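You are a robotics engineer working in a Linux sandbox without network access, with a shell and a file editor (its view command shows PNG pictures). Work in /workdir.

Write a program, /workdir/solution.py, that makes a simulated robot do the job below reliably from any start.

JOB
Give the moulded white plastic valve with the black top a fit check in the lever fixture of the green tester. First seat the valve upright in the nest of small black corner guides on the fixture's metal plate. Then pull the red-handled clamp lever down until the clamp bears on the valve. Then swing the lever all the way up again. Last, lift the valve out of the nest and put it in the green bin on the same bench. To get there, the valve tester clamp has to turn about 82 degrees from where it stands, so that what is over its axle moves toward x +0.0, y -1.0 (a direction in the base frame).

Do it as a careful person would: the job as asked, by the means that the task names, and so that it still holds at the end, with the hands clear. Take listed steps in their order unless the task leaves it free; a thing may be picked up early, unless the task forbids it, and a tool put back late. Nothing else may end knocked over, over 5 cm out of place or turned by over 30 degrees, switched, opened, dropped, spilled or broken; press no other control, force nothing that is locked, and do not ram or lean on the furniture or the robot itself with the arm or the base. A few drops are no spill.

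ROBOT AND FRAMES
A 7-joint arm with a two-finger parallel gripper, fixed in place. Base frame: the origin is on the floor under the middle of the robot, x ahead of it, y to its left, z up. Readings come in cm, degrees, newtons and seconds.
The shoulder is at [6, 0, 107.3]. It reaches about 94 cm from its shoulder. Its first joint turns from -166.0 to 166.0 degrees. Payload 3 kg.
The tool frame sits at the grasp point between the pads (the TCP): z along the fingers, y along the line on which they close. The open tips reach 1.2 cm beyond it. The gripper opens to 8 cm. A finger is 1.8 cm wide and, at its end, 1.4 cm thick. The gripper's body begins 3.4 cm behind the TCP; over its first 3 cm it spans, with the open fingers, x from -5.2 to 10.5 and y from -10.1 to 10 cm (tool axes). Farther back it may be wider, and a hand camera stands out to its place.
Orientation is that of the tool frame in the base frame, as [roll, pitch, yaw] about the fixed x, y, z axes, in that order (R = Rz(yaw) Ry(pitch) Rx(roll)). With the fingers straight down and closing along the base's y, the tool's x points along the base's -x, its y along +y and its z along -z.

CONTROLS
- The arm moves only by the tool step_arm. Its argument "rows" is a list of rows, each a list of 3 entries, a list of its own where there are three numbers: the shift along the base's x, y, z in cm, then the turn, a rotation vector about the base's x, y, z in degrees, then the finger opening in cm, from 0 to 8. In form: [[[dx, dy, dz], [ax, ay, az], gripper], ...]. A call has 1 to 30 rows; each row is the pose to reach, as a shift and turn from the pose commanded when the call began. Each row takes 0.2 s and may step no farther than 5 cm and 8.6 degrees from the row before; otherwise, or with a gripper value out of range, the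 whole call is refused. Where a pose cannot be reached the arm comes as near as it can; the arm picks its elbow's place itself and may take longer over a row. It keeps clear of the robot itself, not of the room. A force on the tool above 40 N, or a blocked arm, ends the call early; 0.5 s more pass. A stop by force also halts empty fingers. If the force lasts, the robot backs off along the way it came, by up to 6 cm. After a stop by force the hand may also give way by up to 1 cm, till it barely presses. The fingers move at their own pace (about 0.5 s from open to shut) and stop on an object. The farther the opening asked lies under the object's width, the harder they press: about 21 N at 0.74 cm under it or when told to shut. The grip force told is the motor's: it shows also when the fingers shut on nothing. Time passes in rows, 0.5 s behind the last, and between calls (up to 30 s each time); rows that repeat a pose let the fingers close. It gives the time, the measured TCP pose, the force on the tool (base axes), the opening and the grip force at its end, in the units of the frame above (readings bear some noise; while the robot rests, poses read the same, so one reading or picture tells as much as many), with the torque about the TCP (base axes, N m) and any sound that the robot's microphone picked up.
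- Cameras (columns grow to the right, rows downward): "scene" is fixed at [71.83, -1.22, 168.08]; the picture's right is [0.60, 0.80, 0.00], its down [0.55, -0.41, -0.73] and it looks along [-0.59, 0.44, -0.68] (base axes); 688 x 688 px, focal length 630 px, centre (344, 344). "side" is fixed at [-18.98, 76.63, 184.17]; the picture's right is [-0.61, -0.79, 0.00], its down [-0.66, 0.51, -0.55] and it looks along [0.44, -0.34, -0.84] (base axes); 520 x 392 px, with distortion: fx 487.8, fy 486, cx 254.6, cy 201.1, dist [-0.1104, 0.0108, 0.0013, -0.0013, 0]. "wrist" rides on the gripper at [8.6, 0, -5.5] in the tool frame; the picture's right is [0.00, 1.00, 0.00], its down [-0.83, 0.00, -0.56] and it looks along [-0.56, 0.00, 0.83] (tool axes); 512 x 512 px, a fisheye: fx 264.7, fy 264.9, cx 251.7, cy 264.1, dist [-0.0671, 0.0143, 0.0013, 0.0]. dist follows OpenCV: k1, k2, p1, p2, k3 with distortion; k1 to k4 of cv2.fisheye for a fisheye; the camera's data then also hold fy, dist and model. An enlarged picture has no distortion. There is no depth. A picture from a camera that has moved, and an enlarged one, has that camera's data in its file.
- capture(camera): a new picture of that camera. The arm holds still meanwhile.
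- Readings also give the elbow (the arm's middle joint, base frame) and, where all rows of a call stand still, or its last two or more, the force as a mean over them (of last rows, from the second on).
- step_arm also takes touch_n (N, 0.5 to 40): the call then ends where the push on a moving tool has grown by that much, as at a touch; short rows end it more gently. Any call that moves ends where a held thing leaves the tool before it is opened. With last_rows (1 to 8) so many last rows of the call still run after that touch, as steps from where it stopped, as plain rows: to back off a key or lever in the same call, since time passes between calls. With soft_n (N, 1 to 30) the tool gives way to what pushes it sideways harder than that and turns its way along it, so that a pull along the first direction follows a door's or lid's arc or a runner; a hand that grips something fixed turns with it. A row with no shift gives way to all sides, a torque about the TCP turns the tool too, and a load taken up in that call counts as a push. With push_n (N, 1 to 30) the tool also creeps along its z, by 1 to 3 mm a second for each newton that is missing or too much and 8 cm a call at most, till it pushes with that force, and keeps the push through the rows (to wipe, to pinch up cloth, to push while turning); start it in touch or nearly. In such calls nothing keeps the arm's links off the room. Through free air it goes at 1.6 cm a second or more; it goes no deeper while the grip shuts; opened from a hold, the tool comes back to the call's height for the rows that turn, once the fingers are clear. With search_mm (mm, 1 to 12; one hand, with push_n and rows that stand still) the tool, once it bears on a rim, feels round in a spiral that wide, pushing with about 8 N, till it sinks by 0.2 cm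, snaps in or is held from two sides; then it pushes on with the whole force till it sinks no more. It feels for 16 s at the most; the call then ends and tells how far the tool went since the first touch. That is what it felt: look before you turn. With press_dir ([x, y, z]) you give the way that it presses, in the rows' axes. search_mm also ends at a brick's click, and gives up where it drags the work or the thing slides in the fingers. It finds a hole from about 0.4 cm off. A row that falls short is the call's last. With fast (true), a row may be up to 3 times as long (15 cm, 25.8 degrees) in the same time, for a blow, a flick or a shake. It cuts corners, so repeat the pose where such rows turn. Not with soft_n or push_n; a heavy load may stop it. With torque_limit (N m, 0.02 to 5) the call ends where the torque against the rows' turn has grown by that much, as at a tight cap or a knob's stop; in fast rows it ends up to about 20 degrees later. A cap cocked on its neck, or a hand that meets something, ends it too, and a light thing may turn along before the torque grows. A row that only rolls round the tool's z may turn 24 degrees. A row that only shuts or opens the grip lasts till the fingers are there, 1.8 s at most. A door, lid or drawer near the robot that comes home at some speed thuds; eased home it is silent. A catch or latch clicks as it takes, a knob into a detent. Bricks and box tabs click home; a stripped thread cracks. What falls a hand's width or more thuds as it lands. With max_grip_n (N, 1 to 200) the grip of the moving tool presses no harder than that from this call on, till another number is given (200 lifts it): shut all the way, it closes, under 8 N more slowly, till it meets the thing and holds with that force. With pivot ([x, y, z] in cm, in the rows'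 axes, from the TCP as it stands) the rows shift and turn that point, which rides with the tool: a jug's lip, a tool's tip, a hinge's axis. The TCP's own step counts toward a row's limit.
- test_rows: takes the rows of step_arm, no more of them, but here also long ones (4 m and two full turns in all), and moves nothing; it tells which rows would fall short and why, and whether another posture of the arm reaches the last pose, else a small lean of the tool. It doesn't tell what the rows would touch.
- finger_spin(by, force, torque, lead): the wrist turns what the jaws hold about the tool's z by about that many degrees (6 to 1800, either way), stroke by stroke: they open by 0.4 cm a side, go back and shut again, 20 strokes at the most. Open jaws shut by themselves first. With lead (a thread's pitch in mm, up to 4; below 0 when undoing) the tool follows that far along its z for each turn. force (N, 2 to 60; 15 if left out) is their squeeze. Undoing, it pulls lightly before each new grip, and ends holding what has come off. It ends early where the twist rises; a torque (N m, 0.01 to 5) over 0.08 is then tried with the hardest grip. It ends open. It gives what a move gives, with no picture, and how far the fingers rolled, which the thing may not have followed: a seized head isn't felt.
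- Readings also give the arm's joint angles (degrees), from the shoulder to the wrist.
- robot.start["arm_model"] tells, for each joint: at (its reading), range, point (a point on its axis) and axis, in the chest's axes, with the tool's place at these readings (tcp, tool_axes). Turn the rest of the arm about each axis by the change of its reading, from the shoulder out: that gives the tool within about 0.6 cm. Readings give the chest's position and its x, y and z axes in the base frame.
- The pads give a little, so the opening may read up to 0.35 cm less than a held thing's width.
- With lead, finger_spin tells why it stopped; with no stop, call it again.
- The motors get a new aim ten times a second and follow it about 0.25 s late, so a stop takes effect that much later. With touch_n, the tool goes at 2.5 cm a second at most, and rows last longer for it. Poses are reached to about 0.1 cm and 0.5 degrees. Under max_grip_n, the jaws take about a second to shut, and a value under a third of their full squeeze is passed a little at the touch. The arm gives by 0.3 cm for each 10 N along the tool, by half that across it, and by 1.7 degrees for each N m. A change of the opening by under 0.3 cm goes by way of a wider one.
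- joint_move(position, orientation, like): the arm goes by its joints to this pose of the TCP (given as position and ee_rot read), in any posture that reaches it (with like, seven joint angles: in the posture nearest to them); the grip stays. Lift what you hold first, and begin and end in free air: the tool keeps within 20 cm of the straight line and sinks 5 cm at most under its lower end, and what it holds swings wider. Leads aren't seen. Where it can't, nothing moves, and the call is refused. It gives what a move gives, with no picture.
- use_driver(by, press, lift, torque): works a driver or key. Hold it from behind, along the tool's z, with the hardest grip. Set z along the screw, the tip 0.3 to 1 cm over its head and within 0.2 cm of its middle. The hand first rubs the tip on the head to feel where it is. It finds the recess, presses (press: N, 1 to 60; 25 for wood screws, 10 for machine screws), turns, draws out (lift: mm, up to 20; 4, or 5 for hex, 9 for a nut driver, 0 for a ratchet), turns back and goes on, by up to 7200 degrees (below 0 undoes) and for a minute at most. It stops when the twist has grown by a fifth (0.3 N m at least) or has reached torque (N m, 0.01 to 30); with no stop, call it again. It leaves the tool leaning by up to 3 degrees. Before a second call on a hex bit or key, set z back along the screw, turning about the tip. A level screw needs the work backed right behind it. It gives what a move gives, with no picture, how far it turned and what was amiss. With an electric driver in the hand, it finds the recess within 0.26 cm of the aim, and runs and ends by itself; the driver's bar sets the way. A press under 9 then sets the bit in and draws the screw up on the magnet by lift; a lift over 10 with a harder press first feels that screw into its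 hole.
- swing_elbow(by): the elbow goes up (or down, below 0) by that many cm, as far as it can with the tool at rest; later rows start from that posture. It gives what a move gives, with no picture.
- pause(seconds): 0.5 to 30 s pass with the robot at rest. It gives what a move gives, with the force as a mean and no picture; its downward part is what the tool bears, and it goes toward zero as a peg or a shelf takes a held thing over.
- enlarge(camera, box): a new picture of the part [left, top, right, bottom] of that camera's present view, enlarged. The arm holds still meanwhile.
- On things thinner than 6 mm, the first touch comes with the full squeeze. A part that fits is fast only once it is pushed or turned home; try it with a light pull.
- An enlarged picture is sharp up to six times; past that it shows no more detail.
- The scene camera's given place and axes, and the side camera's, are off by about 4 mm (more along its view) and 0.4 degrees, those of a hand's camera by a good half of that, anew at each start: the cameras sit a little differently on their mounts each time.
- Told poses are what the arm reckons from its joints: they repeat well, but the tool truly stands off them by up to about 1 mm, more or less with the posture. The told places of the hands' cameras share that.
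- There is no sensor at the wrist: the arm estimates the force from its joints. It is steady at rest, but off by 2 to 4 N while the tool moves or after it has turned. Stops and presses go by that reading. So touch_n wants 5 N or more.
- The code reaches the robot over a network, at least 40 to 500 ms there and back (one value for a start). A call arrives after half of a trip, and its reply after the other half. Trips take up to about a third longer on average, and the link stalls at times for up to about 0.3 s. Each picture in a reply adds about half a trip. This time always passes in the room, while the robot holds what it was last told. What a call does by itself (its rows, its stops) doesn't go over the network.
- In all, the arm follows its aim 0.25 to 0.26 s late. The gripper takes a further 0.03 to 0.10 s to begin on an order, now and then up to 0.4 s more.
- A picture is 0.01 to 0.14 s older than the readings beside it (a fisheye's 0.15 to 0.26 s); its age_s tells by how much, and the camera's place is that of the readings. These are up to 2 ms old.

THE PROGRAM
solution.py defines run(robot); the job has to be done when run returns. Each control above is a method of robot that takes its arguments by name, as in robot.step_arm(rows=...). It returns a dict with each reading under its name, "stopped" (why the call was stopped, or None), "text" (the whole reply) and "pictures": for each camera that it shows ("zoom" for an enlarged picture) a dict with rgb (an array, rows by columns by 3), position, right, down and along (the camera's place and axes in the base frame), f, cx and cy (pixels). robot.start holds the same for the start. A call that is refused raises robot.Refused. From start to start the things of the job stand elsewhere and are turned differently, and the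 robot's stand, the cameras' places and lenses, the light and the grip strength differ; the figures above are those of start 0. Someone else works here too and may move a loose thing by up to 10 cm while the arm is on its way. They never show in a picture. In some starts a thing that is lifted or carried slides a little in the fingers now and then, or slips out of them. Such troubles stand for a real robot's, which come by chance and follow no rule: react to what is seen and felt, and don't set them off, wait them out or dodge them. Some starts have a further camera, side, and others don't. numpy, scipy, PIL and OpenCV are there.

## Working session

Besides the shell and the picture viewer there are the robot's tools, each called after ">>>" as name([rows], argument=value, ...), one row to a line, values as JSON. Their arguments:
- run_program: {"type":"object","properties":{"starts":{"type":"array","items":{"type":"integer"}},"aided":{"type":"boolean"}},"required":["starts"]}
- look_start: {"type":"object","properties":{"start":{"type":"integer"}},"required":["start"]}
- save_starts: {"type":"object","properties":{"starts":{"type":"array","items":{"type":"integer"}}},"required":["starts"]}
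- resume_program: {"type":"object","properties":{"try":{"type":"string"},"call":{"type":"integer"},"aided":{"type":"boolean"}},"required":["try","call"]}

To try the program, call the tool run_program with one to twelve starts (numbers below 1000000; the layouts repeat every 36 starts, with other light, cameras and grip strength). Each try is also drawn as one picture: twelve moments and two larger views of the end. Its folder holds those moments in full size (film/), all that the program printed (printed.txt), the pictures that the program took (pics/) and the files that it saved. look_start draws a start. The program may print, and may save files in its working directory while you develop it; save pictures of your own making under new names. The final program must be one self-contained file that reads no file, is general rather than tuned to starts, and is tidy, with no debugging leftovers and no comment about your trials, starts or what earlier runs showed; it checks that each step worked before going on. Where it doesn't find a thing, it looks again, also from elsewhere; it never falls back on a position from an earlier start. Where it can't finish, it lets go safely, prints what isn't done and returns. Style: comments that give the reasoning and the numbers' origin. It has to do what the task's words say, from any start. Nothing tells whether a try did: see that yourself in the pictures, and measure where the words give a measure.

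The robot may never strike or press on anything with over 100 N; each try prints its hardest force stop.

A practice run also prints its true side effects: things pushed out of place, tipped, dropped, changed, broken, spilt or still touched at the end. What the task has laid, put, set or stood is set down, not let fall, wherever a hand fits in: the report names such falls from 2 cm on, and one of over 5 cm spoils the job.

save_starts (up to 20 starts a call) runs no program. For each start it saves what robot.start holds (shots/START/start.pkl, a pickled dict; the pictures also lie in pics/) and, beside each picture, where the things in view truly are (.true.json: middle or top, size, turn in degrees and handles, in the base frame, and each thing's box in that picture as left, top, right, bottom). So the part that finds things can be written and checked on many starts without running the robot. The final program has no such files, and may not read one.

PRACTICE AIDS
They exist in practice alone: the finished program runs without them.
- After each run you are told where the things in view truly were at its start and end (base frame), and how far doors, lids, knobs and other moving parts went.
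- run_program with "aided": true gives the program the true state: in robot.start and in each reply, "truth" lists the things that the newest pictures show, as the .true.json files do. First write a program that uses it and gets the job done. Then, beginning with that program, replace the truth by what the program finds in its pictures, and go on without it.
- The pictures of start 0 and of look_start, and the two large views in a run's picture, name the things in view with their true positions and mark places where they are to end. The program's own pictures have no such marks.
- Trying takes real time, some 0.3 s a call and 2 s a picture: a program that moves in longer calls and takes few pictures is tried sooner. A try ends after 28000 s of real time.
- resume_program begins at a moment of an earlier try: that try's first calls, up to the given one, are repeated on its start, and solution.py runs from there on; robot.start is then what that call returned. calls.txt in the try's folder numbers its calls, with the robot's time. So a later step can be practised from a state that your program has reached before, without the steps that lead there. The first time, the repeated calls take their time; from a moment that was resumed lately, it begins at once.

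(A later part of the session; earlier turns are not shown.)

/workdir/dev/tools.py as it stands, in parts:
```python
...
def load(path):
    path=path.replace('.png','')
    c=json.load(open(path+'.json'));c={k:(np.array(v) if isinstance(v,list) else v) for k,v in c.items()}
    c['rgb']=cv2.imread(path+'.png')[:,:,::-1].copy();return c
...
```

```bash
cd /workdir && ls dev runs && cat dev/p1.py
```

```text
dev:
aided1.py
base.py
collect.py
data.py
e1.py
e2.py
e3.py
kin.py
mont.py
p1.py
p2.py
t1.py
t2.py
t3.py
t4.py
t5.py
t6.py
t7.py
tools.py
viz.py

runs:
003_start2
004_start24
005_start24
006_start0
006_start13
006_start17
006_start26
006_start28
006_start29
006_start4
006_start5
007_start0
007_start26
008_start0
012_start12
012_start25
012_start47
012_start6
013_start12
013_start47
013_start71
013_start79
014_start0
014_start12
014_start47
014_start71
014_start79
import itertools

import cv2
import numpy as np
from scipy.spatial.transform import Rotation

# ---------------------------------------------------------------- poses
# A pose is a 4 x 4 matrix; lengths are cm and angles degrees throughout.


def shift(x=0.0, y=0.0, z=0.0):
    pose = np.eye(4)
    pose[:3, 3] = x, y, z
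    return pose


def turn(axis, angle):
    pose = np.eye(4)
    pose[:3, :3] = Rotation.from_euler(axis, angle, degrees=True).as_matrix()
    return pose


def apply(pose, points):
    """Points (N x 3) moved by one pose, or by each of many."""
    return points @ np.swapaxes(pose[..., :3, :3], -1, -2) + pose[..., None, :3, 3]


def between(a, b):
    """The shift and the rotation vector, in base axes, that lead from pose a to pose b."""
    return b[:3, 3] - a[:3, 3], Rotation.from_matrix(b[:3, :3] @ a[:3, :3].T).as_rotvec(degrees=True)


def moved(pose, by, rotation=(0, 0, 0)):
    """The pose shifted, and turned about its own origin, in base axes (one, or many at once)."""
    out = pose.copy()
    out[..., :3, 3] += by
    out[..., :3, :3] = Rotation.from_rotvec(rotation, degrees=True).as_matrix() @ pose[..., :3, :3]
    return out


# ---------------------------------------------------------------- shapes
COLOURS = {
    # name:   brightness     yellowness      greenness      softness of the two tints
    "red":   ((-3.0, 1.0), (0.05, 2.00), (-3.0, -0.55), 0.15),
    "brass": ((-2.0, 1.0), (0.40, 2.00), (-0.45, 0.15), 0.15),
    "teal":  ((-1.6, 0.5), (-0.2, 0.04), (0.18, 0.90), 0.04),
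    "green": ((-3.5, 1.0), (0.03, 0.70), (0.13, 3.00), 0.03),
    "blue":  ((-3.0, 0.2), (-2.0, -0.28), (0.10, 0.90), 0.15),
    "black": ((-4.0, -0.55), (-0.2, 0.16), (-0.15, 0.32), 0.06),
    "cream": ((-0.9, 1.0), (0.03, 0.22), (-0.12, 0.13), 0.025),
}
GREY = (4.2, 6), (-0.3, 0.3), (-0.2, 0.15), (0, 255)


def patches(colour, points, normals, area):
    """Rows of a surface model: a point, its normal times the area it stands for, and a colour's number."""
    normals = np.broadcast_to(normals, points.shape) * area
    return np.c_[points, normals, np.full(len(points), list(COLOURS).index(colour))]


def spread(low, high, step):
    count = max(1, round((high - low) / step))
    return low + (np.arange(count) + 0.5) * (high - low) / count


def block(colour, x, y, z, step, weight=1.0):
    spans, faces = [sorted(x), sorted(y), sorted(z)], []
    for axis, side in itertools.product(range(3), range(2)):
        ticks = [[s[side]] if i == axis else spread(*s, step) for i, s in enumerate(spans)]
        points = np.array(list(itertools.product(*ticks)))
        area = np.prod([s[1] - s[0] for i, s in enumerate(spans) if i != axis])
        faces.append(patches(colour, points, np.eye(3)[axis] * (2 * side - 1), weight * area / len(points)))
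    return np.vstack(faces)


def rod(colour, pose, radius, z, step, weight=1.0):
    """A round bar along the z axis of the pose, with both its ends."""
    ring = lambda r: np.array([[np.cos(a), np.sin(a), 0] for a in spread(0, 2 * np.pi, step / r)])
    side = np.vstack([ring(radius) * radius + [0, 0, h] for h in spread(*z, step)])
    disc = np.vstack([ring(r) * r for r in spread(0, radius, step)])
    rows = [patches(colour, side, side * [1, 1, 0] / radius, 2 * np.pi * radius * (z[1] - z[0]) / len(side))]
    rows += [patches(colour, disc + [0, 0, h], [0, 0, way], np.pi * radius ** 2 / len(disc))
             for h, way in zip(z, (-1, 1))]
    rows = np.vstack(rows)
    return np.c_[apply(pose, rows[:, :3]), weight * rows[:, 3:6] @ pose[:3, :3].T, rows[:, 6]]


def inside(points, box):
    low, high = np.transpose(box)
    return np.all((points >= low) & (points <= high), axis=-1)


class Shape:
    def __init__(self, parts, solids=(), blank=(), penalty=1.0):
        rows = np.vstack(parts).astype(np.float32)
        for box in blank:
            rows = rows[~inside(rows[:, :3], box)]
        self.points, self.normals, self.colours = rows[:, :3], rows[:, 3:6], rows[:, 6]
        self.penalty = penalty
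        # A shade smaller than their faces, so that a solid does not hide its own front.
        self.solids = [np.float32(np.transpose(box) + [[0.03], [-0.03]]) for box in solids]


BENCH_Z = 85.0
PLATE = 2.0

BODY = (-1.93, 1.93), (-1.63, 1.63), (-3.3, -0.7)
COIL = (-1.55, 1.55), (-1.45, 1.45), (-0.65, 2.8)
VALVE = Shape([block("cream", *BODY, 0.45), block("black", *COIL, 0.45)]
              + [rod("cream", shift(z=-1.9) @ turn("y", 90 * side), 0.7, (1.93, 4.2), 0.4) for side in (-1, 1)]
              + [block("brass", (0.4 * side, 0.8 * side), (1.5, 2.35), (1.05, 1.15), 0.4) for side in (-1, 1)],
              solids=[BODY, COIL],
              blank=[((-1.2, 1.2), (-2, -1), (0.45, 1.7)), ((-0.55, 0.55), (-0.55, 0.55), (2.5, 3)),
                     ((-1.55, 1.55), (-1.45, 1.45), (-0.8, -0.6))])

PIVOT = shift(0, 7.5, 8.8)
LEVER_UP = 85.0
HANDLE = [rod("red", turn("x", 90), 1.08, (12.0, 20.3), 1.0)]


def lever(angle):
    return PIVOT @ turn("x", -angle)


BLOCKS = [((6.5, 9.9), (-1.6, 1.6), (0, 3.3)), ((-9.9, -6.5), (-1.6, 1.6), (0, 3.3))]
TESTER = Shape([rod("red", lever(LEVER_UP) @ turn("x", 90), 1.08, (12.0, 20.3), 1.4)]
               + [block("brass", *box, 1.2) for box in BLOCKS]
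               + [block("teal", (13.3, 35.7), (-6.5, 10.3), (17.9, 18), 2.5, weight=0.2)], penalty=0)
GUIDES = [(np.multiply(x, sx), np.multiply(y, sy), (0, 0.4)) for sx in (-1, 1) for sy in (-1, 1)
          for x, y in (((5.0, 5.7), (1.1, 3.2)), ((3.6, 5.0), (2.5, 3.2)))]
NEST = Shape([block("black", *box, 0.2) for box in GUIDES] + [block("brass", *box, 0.5, weight=0.3) for box in BLOCKS],
             solids=BLOCKS, blank=[((-6, 6), (-4, 4), (-1, 0.01))])
CUFF = Shape([rod("blue", np.eye(4), 2.2, (0, 5.5), 0.7)])


def bin_shape():
    box = block("green", (-7, 7), (-10, 10), (0, 6), 0.8)
    rim = np.interp(box[:, 1], (-10, -5), (2.7, 6))
    top = box[:, 5] > 0
    box[top, 2] = rim[top]
    box[top & (rim < 6), 4] = -box[top & (rim < 6), 5] * 3.3 / 5
    return Shape([box[box[:, 2] <= rim]], blank=[((-6, 6), (-11, -9.9), (0.3, 2.4))])


BIN = bin_shape()


# ---------------------------------------------------------------- pictures
class View:
    def __init__(self, picture, ground=None, tint=None):
        self.lens = picture
        self.position = np.array(picture["position"], float)
        self.axes = np.array([picture[k] for k in ("right", "down", "along")], float)
        rgb = cv2.GaussianBlur(picture["rgb"].astype(np.float32), (0, 0), 1.0)
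        self.height, self.width = rgb.shape[:2]
        red, green, blue = cv2.split(np.log(rgb + 8))
        tones = np.dstack([(red + green + blue) / 3, 0.4 * red + 0.6 * green - blue, green - red, rgb.max(axis=2)])

        sample = tones[::4, ::4].reshape(-1, 4)
        if ground is not None:
            on_ground = self.read(tones, ground[None])[0]
            sample = on_ground if inside(on_ground, GREY).sum() > 30 else sample
        sample = sample[inside(sample, GREY)] if inside(sample, GREY).any() else sample
        unclipped = sample[sample[:, 3] <= max(240, np.percentile(sample[:, 3], 5))]
        self.tint = np.median(unclipped[:, 1:3], axis=0) if tint is None else tint
        tones = tones[..., :3] - np.r_[np.median(sample[:, 0]), self.tint].astype(np.float32)

        valid = np.ones(red.shape, np.float32)
        if picture.get("model") == "fisheye":
            v, u = np.indices(red.shape)
            valid[np.hypot(u - picture["cx"], v - picture["cy"]) > picture["f"]] = 0
        self.evidence = {}
        for name, (*box, soft) in COLOURS.items():
            low, high = np.float32(np.transpose(box))
            depth = np.minimum(tones - low, high - tones) / np.float32([0.2, soft, soft])
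            self.evidence[name] = np.clip(depth.min(axis=2), -1, 1) * valid
        self.evidence["cream"] *= np.clip((252 - rgb.max(axis=2)) / 10, 0, 1)
        self.stack = np.vstack(list(self.evidence.values()))

    def project(self, points):
        lens = self.lens
        x, y, z = np.moveaxis((points - self.position.astype(points.dtype)) @ self.axes.T.astype(points.dtype), -1, 0)
        k = lens.get("dist")
        if lens.get("model") == "fisheye":
            r = np.hypot(x, y) + 1e-6
            t = np.arctan2(r, z)
            scale = t * (1 + t * t * (k[0] + t * t * (k[1] + t * t * k[2]))) / r
        else:
            z = np.maximum(z, 1e-3)
            scale = 1 / z
            if k is not None:
                r2 = np.minimum((x * x + y * y) / (z * z), 1.5)
                scale = scale * (1 + r2 * (k[0] + r2 * k[1]))
        return lens["cx"] + lens["f"] * scale * x - 0.5, lens["cy"] + lens.get("fy", lens["f"]) * scale * y - 0.5

    def read(self, image, points, layer=0):
        u, v = self.project(points)
        off = (v < 0) | (v > self.height - 1)
        u, v = np.float32(np.where(off, -9, np.clip(u, -9, 9999))), np.float32(np.where(off, 0, v) + layer * self.height)
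        return cv2.remap(image, u, v, cv2.INTER_LINEAR)


def agreement(shape, views, poses):
    poses = np.float32(poses)
    world = apply(poses, shape.points)
    score, size = 0, 1e-9
    for view in views:
        eye = np.einsum("kji,kj->ki", poses[:, :3, :3], np.float32(view.position) - poses[:, :3, 3])
        sight = [eye[:, i, None] - shape.points[:, i] for i in range(3)]
        solid_angle = (np.maximum(sum(s * n for s, n in zip(sight, shape.normals.T)), 0)
                       / sum(s * s for s in sight) ** 1.5)
        for low, high in shape.solids:
            enter, leave = 0, 1
            for i in range(3):
                a, b = ((side[i] - shape.points[:, i]) / (sight[i] + 1e-9) for side in (low, high))
                enter, leave = np.maximum(enter, np.minimum(a, b)), np.minimum(leave, np.maximum(a, b))
            solid_angle *= enter >= leave
        evidence = np.maximum(view.read(view.stack, world, shape.colours), -shape.penalty)
        score = score + (solid_angle * evidence).sum(axis=1)
        size = size + solid_angle.sum(axis=1)
    return score, score / size


def fit(shape, views, guesses, slack, swivel, settle=None, axes=np.eye(3), keep=24, rounds=16):
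    random = np.random.default_rng(0)
    settle = settle or (lambda poses: poses)
    poses = settle(np.array(guesses))
    scores = np.concatenate([agreement(shape, views, poses[i:i + 1000])[0] for i in range(0, len(poses), 1000)])
    for i, scale in enumerate(np.geomspace(1, 0.03, rounds)):
        poses = poses[np.argsort(-scores)[:max(2, round(keep * 0.8 ** i))]]
        tries = max(40, 240 // len(poses))
        noise = random.normal(size=(len(poses), tries, 6)) * np.r_[slack, swivel] * scale
        noise[:, 0] = 0
        noise = noise.reshape(-1, 6)
        family = settle(moved(np.repeat(poses, tries, axis=0), noise[:, :3] @ axes.T, noise[:, 3:] @ axes.T))
        marks = agreement(shape, views, family)[0].reshape(len(poses), tries)
        poses, scores = family[np.arange(len(poses)) * tries + marks.argmax(axis=1)], marks.max(axis=1)
    best = poses[scores.argmax()]
    return best, agreement(shape, views, best[None])[1][0]


def find_tester(views):
    guesses = [shift(x, y, BENCH_Z + PLATE) @ turn("z", yaw)
               for x in range(-84, 100, 6) for y in range(-90, 91, 6) if 40 < np.hypot(x - 6, y) < 90
               for yaw in range(0, 360, 30) if abs((np.degrees(np.arctan2(y, x - 6)) - 90 - yaw + 180) % 360 - 180) < 80]
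    return fit(TESTER, views, guesses, (4, 4, 0), (0, 0, 12), keep=60)
```

```bash
cd /workdir && cat dev/p2.py && cat dev/collect.py
```

```text
from p1 import *
def grid(xs, ys, step):
    return itertools.product(np.arange(xs[0], xs[1] + 0.01, step), np.arange(ys[0], ys[1] + 0.01, step))

FRONT = (-19, 60), (-37, -6)
def ground(nest):
    return apply(nest, np.array([(x, y, -PLATE) for x, y in grid((-18, 55), (-36, 6), 1)]))

def fit_nest(views, nest, slack=1.0):
    guesses = [nest @ shift(x, y) @ turn("z", yaw * slack) for x, y in grid((-slack, slack), (-slack, slack), slack / 4)
               for yaw in (-2, 0, 2)]
    return fit(NEST, views, guesses, (0.3, 0.3, 0), (0, 0, 2), keep=6, rounds=12)

def fit_bin(views, nest):
    guesses = [nest @ shift(x, y, -PLATE) @ turn("z", yaw) for x, y in grid((-5, 60), (-35, -10), 5) for yaw in range(0, 360, 45)]
    return fit(BIN, views, guesses, (2.5, 2.5, 0), (0, 0, 15), keep=10)

def fit_cuff(views, nest):
    guesses = [nest @ shift(x, y, -PLATE) for x, y in grid((-18, 30), (-36, -8), 2)]
    return fit(CUFF, views, guesses, (1, 1, 0), (0, 0, 0), keep=4, rounds=8)

HULL = np.array([c for box in (BODY, COIL, ((-4.2, 4.2), (-0.5, 0.5), (-2.4, -1.4))) for c in itertools.product(*box)])
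RESTS = [np.eye(4), turn("x", 90), turn("x", -90), turn("y", 123), turn("y", -123), turn("x", 180)]

def settler(nest, tray):
    def settle(poses):
        points = apply(poses, HULL)
        floor = np.full(points.shape[:2], BENCH_Z)
        for pose, (x, y), top in ((nest, (11, 12), PLATE), (tray, (7, 10), 0.3)):
            if pose is not None:
                local = apply(np.linalg.inv(pose), points)
                floor[(abs(local[..., 0]) < x) & (abs(local[..., 1]) < y)] = BENCH_Z + top
        poses[:, 2, 3] += (floor - points[..., 2]).max(axis=1)
        return poses
    return settle

def fit_valve(views, near, settle, rests=RESTS):
    guesses = [shift(near[0] + x, near[1] + y, BENCH_Z) @ turn("z", yaw) @ rest
               for x, y in grid((-2, 2), (-2, 2), 2) for yaw in range(0, 360, 30) for rest in rests]
    return fit(VALVE, views, guesses, (1, 1, 0), (0, 0, 12), settle, keep=30)
import numpy as np, cv2, pickle
from scipy.spatial.transform import Rotation as Rot
def unit(v):
    v=np.asarray(v,float); return v/np.linalg.norm(v)
def rz(a): return Rot.from_euler('z',a,degrees=True).as_matrix()
def rx(a): return Rot.from_euler('x',a,degrees=True).as_matrix()
def project(cam,P):
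    P=np.atleast_2d(P)-cam['position']
    x,y,z=P@cam['right'],P@cam['down'],P@cam['along']
    f=cam['f'];fy=cam.get('fy',f)
    r=np.hypot(x,y)+1e-12;t=np.arctan2(r,z);k=cam['dist']
    td=t*(1+k[0]*t**2+k[1]*t**4+k[2]*t**6+k[3]*t**8)
    return np.stack([cam['cx']+f*x/r*td,cam['cy']+fy*y/r*td],1)
DOWN=np.diag([-1.,1,-1])
def hand(yaw,lean): return rz(yaw)@rx(lean)@rz(90)@DOWN
LOG=[]
class Arm:
    def __init__(s,robot): s.r=robot;s.last=robot.start;s.g=8.0;s.T={};s.see(robot.start)
    def see(s,r):
        for t in r.get('truth',[]):
            if t.get('centre',[0,0,0])[2]<125: s.T[t['name']]=t
    @property
    def p(s): return np.array(s.last['position'],float)
    @property
    def R(s): return Rot.from_euler('xyz',s.last['ee_rot'],degrees=True).as_matrix()
    def mk(s,poses): return [[(p-s.p).tolist(),Rot.from_matrix(R@s.R.T).as_rotvec(degrees=True).tolist(),s.g] for p,R in poses]
    def rows(s,poses,g=None,**kw):
        if g is not None: s.g=g
        for i in range(0,len(poses),30):
            rows=s.mk(poses[i:i+30]) if i==0 else s.mk(poses[i:i+30])
            s.last=s.r.step_arm(rows=rows,**kw);s.see(s.last)
            if s.last['stopped']: print('STOP',s.last['stopped'][:50],s.last['position']);return False
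        e=np.linalg.norm(s.p-poses[-1][0])
        if e>.3: print('SHORT',e);return False
        return True
    def line(s,p,R=None,step=4):
        p=np.array(p,float);R=s.R if R is None else R
        rv=Rot.from_matrix(R@s.R.T).as_rotvec()
        n=max(1,int(np.ceil(max(np.linalg.norm(p-s.p)/step,np.degrees(np.linalg.norm(rv))/8))))
        return [(s.p+(p-s.p)*t,Rot.from_rotvec(rv*t).as_matrix()@s.R) for t in np.arange(1,n+1)/n]+[(p,R)]
    def go(s,p,R=None,g=None,step=4,**kw): return s.rows(s.line(p,R,step),g,**kw)
    def test(s,poses):
        r=s.r.test_rows(rows=s.mk(poses)[:30]);return r.get('would fall short')
    def keep(s,tag,r):
        s.see(r);LOG.append(dict(tag=tag,pics=r['pictures'],truth=r['truth'],T=dict(s.T),position=s.last['position'],ee_rot=s.last['ee_rot'],width=s.last['width']))
    def snap(s,tag): s.keep(tag,s.r.capture(camera='wrist'))
    def zoom(s,tag,P,half):
        st=s.r.start;c=dict(st['pictures']['wrist']);Q=s.R@Rot.from_euler('xyz',st['ee_rot'],degrees=True).as_matrix().T
        c['position']=s.p+Q@(np.array(c['position'])-st['position'])
        for k in('right','down','along'): c[k]=Q@c[k]
        u=project(c,P)[0];h=half*c['f']/np.linalg.norm(P-c['position'])
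        s.keep(tag,s.r.enlarge(camera='wrist',box=[int(max(0,u[0]-h)),int(max(0,u[1]-h)),int(min(512,u[0]+h)),int(min(512,u[1]+h))]))
def fk(robot,q):
    m=robot.start['arm_model'];R=np.eye(3);t=np.zeros(3)
    for a,p,ax,x in zip(m['at'],m['point'],m['axis'],q):
        Q=Rot.from_rotvec(unit(ax)*(x-a),degrees=True).as_matrix();p=np.array(p)
        t=t+R@(p-Q@p);R=R@Q
    C=np.array(robot.start['chest axes']).T
    return C@(R@m['tcp']+t)+robot.start['chest position'],C@R@np.array(m['tool_axes']).T
def jm(A,q):
    p,R=fk(A.r,q)
    try:
        A.last=r=A.r.joint_move(position=p.tolist(),orientation=Rot.from_matrix(R).as_euler('xyz',degrees=True).tolist(),like=list(q))
        print('OK',r['clock'],np.round(r['joint angles']),r['stopped']);return True
    except A.r.Refused as e:
        print('REFUSED',q,str(e)[:90]);return False
L=14;G=4.8
def valve(A): return np.array(A.T['solenoid valve']['centre'])-[0,0,3.3]
def pick(A):
    for k in range(3):
        t=A.T['solenoid valve'];v=valve(A)
        if t['tilt']>10: print('TIPPED',t);A.go(v+[0,0,18]);A.zoom('tipped',v+[0,0,3.3],8);return False
        rad=np.degrees(np.arctan2(v[1],v[0]-6))-90
        R=hand(rad+(t['yaw']-rad+90)%180-90,L)
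        A.go(v+[0,0,G]-R[:,2]*7,R,g=5.2);A.zoom('pregrasp',v+[0,0,3],8)
        if np.linalg.norm(valve(A)-v)<.3: break
        print('MOVED',valve(A)-v)
    A.go(v+[0,0,G],step=2);A.rows([(A.p,A.R)],g=0)
    return True
def rel(A):
    t=A.T['solenoid valve'];print('held',A.last['clock'],np.round(A.R.T@(np.array(t['centre'])-A.p),1),t['tilt'],A.last['width'])
def run(robot):
    try: job(robot)
    finally: pickle.dump(LOG,open('log.pkl','wb'))
def job(robot):
    A=Arm(robot);T=A.T;T0=dict(T)
    n=T['valve tester nest'];N=np.array(n['top']);fy=n['yaw'];F=rz(fy)
    over=N+F@[8,-22,32],hand(fy,0)
    bad=A.test(A.line(*over))
    if bad:
        print('blocked')
        for q in (np.array(A.last['joint angles'])+[20,10,20,-20,0,10,0],[110,-40,60,80,20,125,100],[150,-55,0,90,0,140,90],[150,-70,0,110,0,140,90],[60,-70,0,110,0,140,60],[60,-30,0,105,0,105,30]): jm(A,q)
    if not A.go(*over): return
    A.snap('over');A.zoom('overvalve',valve(A)+[0,0,3],9)
    A.go(N+F@[0,-9,15],hand(fy,L));A.zoom('nest',N,11)
    if not pick(A): return
    ok=A.go(A.p+[0,0,6.5],step=3) and A.go(N+F@[0,-10,G+4.5],hand(fy,L),step=3) and A.go(N+F@[0,0,G+1.3],step=3)
    rel(A)
    if ok and A.last['width']>1:
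        A.zoom('held',A.p+[0,0,-2],8)
        A.go(N+F@[0,0,G-0.5],step=.3,touch_n=6);A.rows([(A.p,A.R)],g=5.2)
        A.go(A.p-A.R[:,2]*7,step=3);A.zoom('seated',N+[0,0,2],9)
    else:
        A.go(A.p+[0,0,8],g=5.2);A.snap('lost')
    if not pick(A): return
    b=np.array(T['parts bin']['centre'])-[0,0,3]
    ok=A.go(A.p+[0,0,1.5],step=3) and A.go(N+F@[0,-20,G+5.5],hand(fy,L),step=3) and A.go(b+[0,0,G+7.5],step=3)
    rel(A)
    A.snap('binheld')
    if ok and A.last['width']>1:
        A.go(b+[0,0,G+1.5],step=3);A.go(b+[0,0,G-0.2],step=.3,touch_n=6);A.rows([(A.p,A.R)],g=5.2)
        A.go(A.p-A.R[:,2]*7,step=3);A.zoom('binvalve',b+[0,0,3],8)
    A.go(b+[0,0,26],hand(fy,0),g=8);A.snap('end')
    for k in ('solenoid valve','parts bin','hose cuff'):
        if k in T0: print(k,T0[k]['centre'],T[k]['centre'],T[k]['tilt'])
```

```bash
cd /workdir && cat dev/aided1.py && cat dev/e2.py && cat dev/data.py
```

```text
import numpy as np, cv2, pickle
from scipy.spatial.transform import Rotation as Rot
def unit(v):
    v=np.asarray(v,float); return v/np.linalg.norm(v)
def rz(a): return Rot.from_euler('z',a,degrees=True).as_matrix()
def rx(a): return Rot.from_euler('x',a,degrees=True).as_matrix()
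def ry(a): return Rot.from_euler('y',a,degrees=True).as_matrix()
def project(cam,P):
    P=np.atleast_2d(P)-cam['position']
    x,y,z=P@cam['right'],P@cam['down'],P@cam['along']
    f=cam['f'];fy=cam.get('fy',f);m=cam.get('model')
    if m=='fisheye':
        r=np.hypot(x,y)+1e-12;t=np.arctan2(r,z);k=cam['dist']
        td=t*(1+k[0]*t**2+k[1]*t**4+k[2]*t**6+k[3]*t**8)
        u,v=x/r*td,y/r*td
    else:
        u,v=x/z,y/z
        if m=='radial':
            k1,k2,p1,p2,k3=cam['dist'];r2=u*u+v*v;g=1+k1*r2+k2*r2**2+k3*r2**3
            u,v=u*g+2*p1*u*v+p2*(r2+2*u*u),v*g+p1*(r2+2*v*v)+2*p2*u*v
    return np.stack([cam['cx']+f*u,cam['cy']+fy*v],1)
class Arm:
    def __init__(s,robot):
        s.r=robot;s.last=robot.start
        s.p=np.array(s.last['position'],float);s.R=Rot.from_euler('xyz',s.last['ee_rot'],degrees=True).as_matrix();s.g=8.0
    def meas(s):
        return np.array(s.last['position'],float),Rot.from_euler('xyz',s.last['ee_rot'],degrees=True).as_matrix()
    def rows(s,poses,g=None,**kw):
        if g is not None: s.g=g
        for i in range(0,len(poses),30):
            ch=poses[i:i+30]
            rows=[[(p-s.p).tolist(),Rot.from_matrix(R@s.R.T).as_rotvec(degrees=True).tolist(),s.g] for p,R in ch]
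            s.last=s.r.step_arm(rows=rows,**kw)
            if s.last['stopped']:
                print('STOP',s.last['text']);s.p,s.R=s.meas();return s.last
            s.p,s.R=ch[-1]
        return s.last
    def go(s,p,R=None,g=None,step=4,**kw):
        p=np.array(p,float);R=s.R if R is None else R
        rv=Rot.from_matrix(R@s.R.T).as_rotvec()
        n=max(1,int(np.ceil(max(np.linalg.norm(p-s.p)/step,np.degrees(np.linalg.norm(rv))/8))))
        return s.rows([(s.p+(p-s.p)*t,Rot.from_rotvec(rv*t).as_matrix()@s.R) for t in np.arange(1,n+1)/n],g,**kw)
DOWN=np.diag([-1.,1,-1])
import json
def hand(yaw,lean): return rz(yaw)@rx(lean)@rz(90)@DOWN
LOG=[]
def show(A,tag,F=np.eye(3)):
    l=A.last;t={t['name']:t for t in l.get('truth',[])}.get('solenoid valve')
    p,R=A.meas()
    rel=None if t is None else (np.round(R.T@(np.array(t['centre'])-p),1).tolist(),t['centre'],t['yaw'],t['tilt'])
    print(tag,l['clock'],l['position'],'F',np.round(F.T@l['contact_force'],1),'w',l['width'],l['grip_force'],l['stopped'],rel)
def keep(A,tag,r):
    LOG.append(dict(tag=tag,pics=r['pictures'],truth=r['truth'],position=A.last['position'],ee_rot=A.last['ee_rot'],width=A.last['width']))
    return {t['name']:t for t in r['truth']}
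def snap(A,tag,name='wrist'):
    return keep(A,tag,A.r.capture(camera=name))
def zoom(A,tag,P,half):
    p,R=A.meas();c=dict(A.r.start['pictures']['wrist']);R0=Rot.from_euler('xyz',A.r.start['ee_rot'],degrees=True).as_matrix()
    c['position']=p+R@R0.T@(c['position']-A.r.start['position'])
    for k in('right','down','along'): c[k]=R@R0.T@c[k]
    u=project(c,P)[0];h=half*c['f']/np.linalg.norm(P-c['position'])
    return keep(A,tag,A.r.enlarge(camera='wrist',box=[int(max(0,u[0]-h)),int(max(0,u[1]-h)),int(min(512,u[0]+h)),int(min(512,u[1]+h))]))
def go(A,p,R=None,g=None,step=4,**kw):
    p=np.array(p,float);R=A.R if R is None else R
    rv=Rot.from_matrix(R@A.R.T).as_rotvec()
    n=max(1,int(np.ceil(max(np.linalg.norm(p-A.p)/step,np.degrees(np.linalg.norm(rv))/8))))
    return A.rows([(A.p+(p-A.p)*t,Rot.from_rotvec(rv*t).as_matrix()@A.R) for t in np.arange(1,n+1)/n]+[(p,R)],g,**kw)
L=14;G=4.8
def pick(A,T,fy):
    for k in range(4):
        t=T['solenoid valve'];v=np.array(t['centre'])-[0,0,3.3]
        if t['tilt']>10: print('TIPPED',t);return False
        rad=np.degrees(np.arctan2(v[1],v[0]-6))-90
        yaw=rad+(t['yaw']-rad+90)%180-90
        R=hand(yaw,L)
        go(A,v+[0,0,G]-R[:,2]*7,R,g=5.2);show(A,'above')
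        T.update(zoom(A,'pregrasp',v+[0,0,3],7))
        if np.linalg.norm(np.array(T['solenoid valve']['centre'])-t['centre'])<.3: break
        print('MOVED')
    go(A,v+[0,0,G],step=2);show(A,'down')
    A.rows([(A.p,A.R)],g=0);show(A,'grip')
    return True
def run(robot):
  try: job(robot)
  finally: pickle.dump(LOG,open('log.pkl','wb'))
def job(robot):
    T={t['name']:t for t in robot.start['truth']}
    A=Arm(robot)
    n=T['valve tester nest'];N=np.array(n['top']);fy=n['yaw'];F=rz(fy)
    p=N+F@[0,-16,0]
    go(A,[p[0],p[1],A.p[2]],hand(fy,0))
    go(A,N+F@[0,-14,20]);T.update(snap(A,'far'))
    for a in (-40,40):
        go(A,N+F@[0,0,13]+rz(fy+a)@[0,-5,0]+F@[0,-4,0],hand(fy+a,0));zoom(A,'nest',N,10)
    go(A,N+F@[0,-14,16],hand(fy,0))
    for k in range(4):
        v=np.array(T['solenoid valve']['centre'])-[0,0,3.3]
        go(A,v+F@[0,-4,18],hand(fy,0));T.update(snap(A,'valve'))
        if not pick(A,T,fy): return
        zoom(A,'held',A.p+[0,0,-2],6)
        ok=True
        for p,R,s in ((A.p+[0,0,7.5],None,3),(N+F@[0,-12,G+5.5],hand(fy,L),3),(N+F@[0,-1,G+2],None,2),(N+F@[0,0,G+1],None,2)):
            go(A,p,R,step=s);show(A,'carry')
            if A.last['stopped']: ok=False;break
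        if ok:
            zoom(A,'held2',A.p+[0,0,-2],6)
            go(A,N+F@[0,0,G-0.5],step=.3,touch_n=6);show(A,'touch')
        A.rows([(A.p,A.R)],g=5.2);show(A,'open')
        go(A,A.p-A.R[:,2]*7,step=3)
        T.update(zoom(A,'seated',N+[0,0,2],9));show(A,'seated')
        t=T['solenoid valve']
        if ok and np.linalg.norm(np.array(t['centre'])-N-[0,0,3.3])<.4: break
        go(A,N+F@[0,-14,16],hand(fy,0))
    piv=N+F@[0,7.5,8.8];r=18.3
    def pose(a):
        return piv+F@[0,-r*np.cos(np.radians(a)),r*np.sin(np.radians(a))],hand(fy,30+(85-a)/82*12)
    p,R=pose(85)
    go(A,N+F@[0,-8,18],R)
    go(A,p-R[:,2]*5+F@[0,-3,0],R,g=5);show(A,'pre')
    snap(A,'handle')
    go(A,p,R,step=2);show(A,'at')
    A.rows([(A.p,A.R)],g=0,max_grip_n=20);show(A,'grip',F)
    A.rows([pose(x) for x in np.linspace(85,8,16)[1:]]+[pose(8)]);show(A,'arc 8',F)
    A.rows([pose(x) for x in np.linspace(8,-2,21)[1:]],touch_n=8);show(A,'arc touch',F)
    A.last=robot.pause(seconds=.5);show(A,'rest',F)
    print(snap(A,'clamped').get('valve tester clamp'))
    A.rows([pose(x) for x in np.linspace(4,81,16)[1:]]+[pose(81)]);show(A,'arc 81',F)
    A.rows([pose(x) for x in np.linspace(81,89,17)[1:]],touch_n=7);show(A,'arc touch',F)
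    A.last=robot.pause(seconds=.5);show(A,'rest',F)
    A.rows([(A.p,A.R)],g=5,max_grip_n=200);show(A,'open')
    go(A,p-R[:,2]*5+F@[0,-3,0],R);print(snap(A,'handle').get('valve tester clamp'))
    go(A,N+F@[0,-8,16],hand(fy,L))
    for k in range(3):
        if not pick(A,T,fy): return
        b=np.array(T['parts bin']['centre'])-[0,0,3];bl=F.T@(b-N)
        ok=True
        for p,R,s in ((A.p-A.R[:,2]*5.5,None,2),(N+F@[0,-20,G+5.5],hand(fy,L),3),(b+[0,0,G+7.5],None,3)):
            go(A,p,R,step=s);show(A,'carry')
            if A.last['stopped']: ok=False;break
        if ok: break
        go(A,A.p+[0,0,8],g=5.2);T.update(snap(A,'lost'))
    T.update(snap(A,'bin'));b=np.array(T['parts bin']['centre'])-[0,0,3]
    go(A,b+[0,0,G+7.5])
    go(A,b+[0,0,G+1.5],step=3)
    go(A,b+[0,0,G-0.2],step=.3,touch_n=6);show(A,'touch')
    A.rows([(A.p,A.R)],g=5.2);show(A,'open')
    go(A,b+[0,0,18]);snap(A,'end')
import sys,time; sys.path.insert(0,'dev'); sys.path.insert(0,'.')
from p2 import *
from data import logs
np.set_printoptions(precision=2,suppress=True)
rng=np.random.default_rng(1)
def P(t,dz=0,key='centre'): return shift(*t[key])@turn('z',t['yaw'])@shift(z=dz)
def rep(name,G,r,t0,sym=360):
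    A,q=r;d,rv=between(G,A);print(l['run'][4:],l['tag'],name,d,'yaw %.1f'%((rv[2]+sym/2)%sym-sym/2),'tilt %.0f'%np.degrees(np.arccos(np.clip(A[2,2],-1,1))),'q %.2f %.1fs'%(q,time.time()-t0))
for l in logs(sys.argv[1]):
    T=l['T'];N=P(T['valve tester nest'],key='top');B=P(T['parts bin'],-3);t=time.time()
    if l['tag']=='over':
        v=View(l['pic'],ground(N));tint=v.tint
        rep('nest',N,fit_nest([v],N@shift(1.3,-1.1)@turn('z',4),2.5),t);t=time.time()
        rep('bin',B,fit_bin([v],N),t);t=time.time()
        rep('cuff',shift(*T['hose cuff']['centre'])@shift(z=-2.7),fit_cuff([v],N),t)
    elif l['tag']=='nest': rep('nest',N,fit_nest([View(l['pic'],ground(N),tint)],N@shift(.5,-.3)@turn('z',1)),t)
    elif l['tag']=='binheld': rep('bin',B,fit_bin([View(l['pic'],ground(N),tint)],N),t)
    elif l['tag'] in('overvalve','pregrasp','seated','binvalve'):
        G=P(T['solenoid valve']);rep('valve',G,fit_valve([View(l['pic'],ground(N),tint)],G[:2,3]+rng.normal(size=2),settler(N,B)),t)
import pickle,glob,re,numpy as np,cv2
def logs(pat='runs/01[2-9]_*'):
    for d in sorted(glob.glob('/workdir/'+pat)):
        try: L=pickle.load(open(d+'/log.pkl','rb'))
        except Exception: continue
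        for l in L:
            l['run']=d.split('/')[-1];l['pic']=list(l['pics'].values())[0];yield l
def sheet(ims,path,cols=6,size=320):
    ims=[cv2.resize(i,(size,size),interpolation=cv2.INTER_AREA) for i in ims]
    while len(ims)%cols: ims.append(np.zeros_like(ims[0]))
    cv2.imwrite(path,np.vstack([np.hstack(ims[i:i+cols]) for i in range(0,len(ims),cols)])[:,:,::-1])
```

View /workdir/start0/pics/000_scene.png

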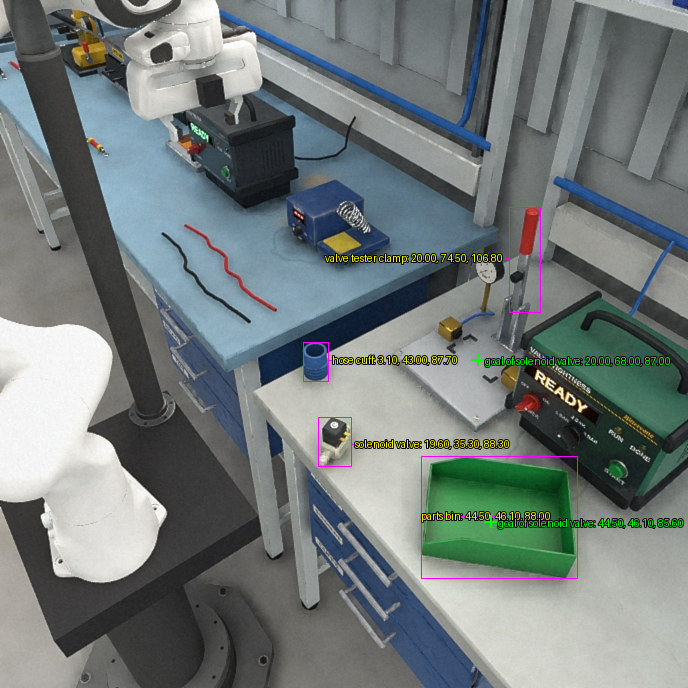

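```bash
cd /workdir && cat dev/e1.py; cat dev/viz.py; cat dev/e3.py; cat dev/kin.py; cat tab2.py; ls runs/014_start0 runs/014_start0/pics runs/014_start0/film; python -c "
import pickle
s=pickle.load(open('shots/0/start.pkl','rb'))
print(s.keys()); print(s['arm_model']); print({k:v for k,v in s['pictures']['wrist'].items() if k!='rgb'})
"; cat shots/0/pics/000_scene.true.json | head -c 3000
```

```text
import sys,time; sys.path.insert(0,'dev'); sys.path.insert(0,'.')
from p1 import *
from tab2 import truth
print(len(TESTER.points),len(VALVE.points),len(NEST.points),len(BIN.points))
cams=sys.argv[1].split(',');E=[]
for i in range(int(sys.argv[2]),int(sys.argv[3])):
    s,T=truth(i);n=T['valve tester nest'];G=shift(*n['top'])@turn('z',n['yaw'])
    t=time.time();V=[View(s['pictures'][c]) for c in cams];P,q=find_tester(V);d,r=between(G,P);E.append((np.linalg.norm(d),abs(r[2]),q))
    if E[-1][0]>1.5 or abs(r[2])>3 or q<.35: print(i,d.round(1),r[2].round(1),'q %.2f true q %.2f'%(q,agreement(TESTER,V,G[None])[1][0]),'%.1fs'%(time.time()-t),flush=True)
print(np.percentile(E,[0,10,50,90,100],axis=0).round(2),time.time()-t)
import numpy as np,cv2
def overlay(M,view,shape,pose,half=None):
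    rgb=view.lens['rgb'].copy();e=view.evidence
    ev=np.dstack([(e['cream']+1)*127,(np.maximum(e['green'],e['brass'])+1)*70,(e['black']+1)*127]).astype(np.uint8)
    eye=np.linalg.inv(pose)[:3]@np.r_[view.position,1];vis=((eye-shape.points)*shape.normals).sum(1)>0
    u,v=view.project(M.apply(pose,shape.points[vis]))
    for a,b,c in zip(u,v,shape.colours[vis]):
        if abs(a)<2000 and abs(b)<2000:
            col={5:(0,255,255),6:(255,0,255)}.get(int(c),(255,255,0))
            cv2.circle(rgb,(int(round(a)),int(round(b))),1,col,-1)
    if half:
        cu,cv_=u.mean(),v.mean();h=max(np.ptp(u),np.ptp(v))*half
        A=np.array([[200/h,0,200-cu*200/h],[0,200/h,200-cv_*200/h]])
        return [cv2.warpAffine(i,A,(400,400)) for i in(rgb,ev)]
    return [rgb,ev]
import sys,time; sys.path.insert(0,'dev'); sys.path.insert(0,'.')
import p2 as M
from p2 import *
from data import *
from viz import overlay
def P(t,dz=0,key='centre'): return shift(*t[key])@turn('z',t['yaw'])@shift(z=dz)
want={('012_start12','pregrasp'),('012_start12','binvalve'),('012_start12','overvalve'),('014_start71','overvalve'),('014_start0','pregrasp'),('014_start47','binvalve'),('014_start47','seated')}
ims=[]
for l in logs():
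    T=l['T'];N=P(T['valve tester nest'],key='top');B=P(T['parts bin'],-3)
    if l['tag']=='over': v=View(l['pic'],ground(N));tint=v.tint;print(l['run'],tint)
    if (l['run'],l['tag']) in want:
        ims+=overlay(M,View(l['pic'],ground(N),tint),VALVE,P(T['solenoid valve']),.75)
sheet(ims,'pics/m.png',6,320)
import sys; sys.path.insert(0,'/workdir/dev'); sys.path.insert(0,'/workdir')
from base import *
import pickle
def chain(st,q):
    m=st['arm_model'];R=np.eye(3);t=np.zeros(3);P=[]
    C=np.array(st['chest axes']).T;o=np.array(st['chest position'])
    for a,p,ax,x in zip(m['at'],m['point'],m['axis'],q):
        Q=Rot.from_rotvec(unit(ax)*(x-a),degrees=True).as_matrix();p=np.array(p)
        P.append(C@(R@p+t)+o)
        t=t+R@(p-Q@p);R=R@Q
    return np.array(P),C@(R@m['tcp']+t)+o,C@R@np.array(m['tool_axes']).T
if __name__=='__main__':
  for i in range(100):
    st=pickle.load(open(f'shots/{i}/start.pkl','rb'));q=st['joint angles']
    if q[4]>8:
        P,p,R=chain(st,q);print(i,np.round(q).astype(int).tolist(),'j3',P[2].round(0),'elbow',P[3].round(0),'wrist',P[4].round(0),'tcp',p.round(0))
import json,pickle,glob,sys,numpy as np
def truth(i):
    s=pickle.load(open(f'shots/{i}/start.pkl','rb'))
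    T={}
    for c in s['pictures']:
        for t in json.load(open(f'shots/{i}/pics/000_{c}.true.json'))['things']:
            T.setdefault(t['name'],t)
    return s,T
if __name__=='__main__':
  for i in range(36):
    s,T=truth(i)
    n=T['valve tester nest'];v=T['solenoid valve'];b=T['parts bin']
    a=np.radians(n['yaw']);R=np.array([[np.cos(a),np.sin(a)],[-np.sin(a),np.cos(a)]])
    loc=lambda p:np.round(R@(np.array(p[:2])-n['top'][:2]),1)
    h=T.get('hose cuff')
    print(i,'nest',n['top'][:2],n['yaw'],'d=%.0f'%np.hypot(n['top'][0]-6,n['top'][1]),'robot',loc([6,0]),'valve',loc(v['centre']),v['yaw']-n['yaw'],'bin',loc(b['centre']),b['yaw']-n['yaw'],'d=%.0f'%np.hypot(b['centre'][0]-6,b['centre'][1]),'cuff',loc(h['centre']) if h else None)
runs/014_start0:
calls.txt
film
film.png
log.pkl
pics
printed.txt
solution.py

runs/014_start0/film:
00_0s.png
01_13s.png
02_21s.png
03_26s.png
04_32s.png
05_37s.png
06_44s.png
07_51s.png
08_57s.png
09_63s.png
10_69s.png
11_69s.png

runs/014_start0/pics:
000_scene.json
000_scene.png
000_side.json
000_side.png
000_wrist.json
000_wrist.png
010_wrist.json
010_wrist.png
012_zoom.json
012_zoom.png
014_zoom.json
014_zoom.png
017_zoom.json
017_zoom.png
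024_zoom.json
024_zoom.png
029_zoom.json
029_zoom.png
031_zoom.json
031_zoom.png
039_wrist.json
039_wrist.png
045_zoom.json
045_zoom.png
048_wrist.json
048_wrist.png
dict_keys(['stopped', 'text', 'clock', 'position', 'ee_rot', 'contact_force', 'wrist_torque', 'width', 'grip_force', 'joint angles', 'elbow', 'chest position', 'chest axes', 'pictures', 'arm_model'])
{'at': [48.96, -39.64, 48.71, 109.92, 28.89, 97.52, 94.45], 'range': [[-164.0, 164.0], [-99.0, 99.0], [-164.0, 164.0], [6.0, 174.0], [-164.0, 164.0], [-33.0, 179.0], [-209.0, 119.0]], 'point': [[6.0, 0.0, 0.0], [6.0, 0.0, 0.0], [-7.24, -15.21, 24.33], [-9.16, -7.97, 27.81], [-16.0, 28.7, 40.09], [-16.0, 28.7, 40.09], [-16.67, 37.5, 29.41]], 'axis': [[0.0, 0.0, 1.0], [-0.7543, 0.6565, 0.0], [-0.4188, -0.4812, 0.7701], [-0.8776, -0.0032, -0.4793], [-0.0765, 0.9881, 0.1335], [-0.997, -0.0771, -0.0006], [0.0004, 0.0027, -1.0]], 'slides': [False, False, False, False, False, False, False], 'tcp': [-16.67, 37.53, 19.41], 'tool_axes': [[-1.0, 0.0005, -0.0004], [0.0005, 1.0, 0.0027], [0.0004, 0.0027, -1.0]]}
{'position': array([-25.18,  37.45, 132.19]), 'right': array([6.0e-04, 1.0e+00, 2.5e-03]), 'down': array([ 0.8265, -0.0019,  0.563 ]), 'along': array([ 0.563 ,  0.0017, -0.8265]), 'f': 264.7, 'cx': 251.7, 'cy': 264.1, 'fy': 264.9, 'dist': array([-0.0671,  0.0143,  0.0013,  0.    ]), 'model': 'fisheye', 'age_s': 0.232}
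{"time_s": 0.0, "things": [{"name": "solenoid valve", "centre": [19.6, 35.3, 88.3], "size": [8.4, 3.4, 6.6], "yaw": -67.0, "tilt": 0, "foot_top_z": [85.0, 91.6], "box": [318, 417, 351, 466]}, {"name": "valve tester nest", "top": [20.0, 68.0, 87.0], "size": [10.0, 5.0], "yaw": 0.0}, {"name": "valve tester clamp", "centre": [20.0, 74.5, 106.8], "handles": [[20.0, 74.0, 112.8]], "moves": "turns", "axis": [-1.0, 0.0, 0.0], "pivot": [20.0, 75.5, 95.8], "now": 85.0, "shut_open": [-3.0, 85.0], "box": [509, 207, 540, 312]}, {"name": "parts bin", "centre": [44.5, 46.1, 88.0], "size": [14.0, 20.0, 6.0], "yaw": -47.0, "tilt": 0, "foot_top_z": [85.0, 91.0], "box": [421, 456, 577, 578]}, {"name": "hose cuff", "centre": [3.1, 43.0, 87.7], "size": [4.4, 4.3, 5.5], "yaw": 90.0, "tilt": 0, "foot_top_z": [85.0, 90.5], "box": [303, 342, 328, 381]}]}
```

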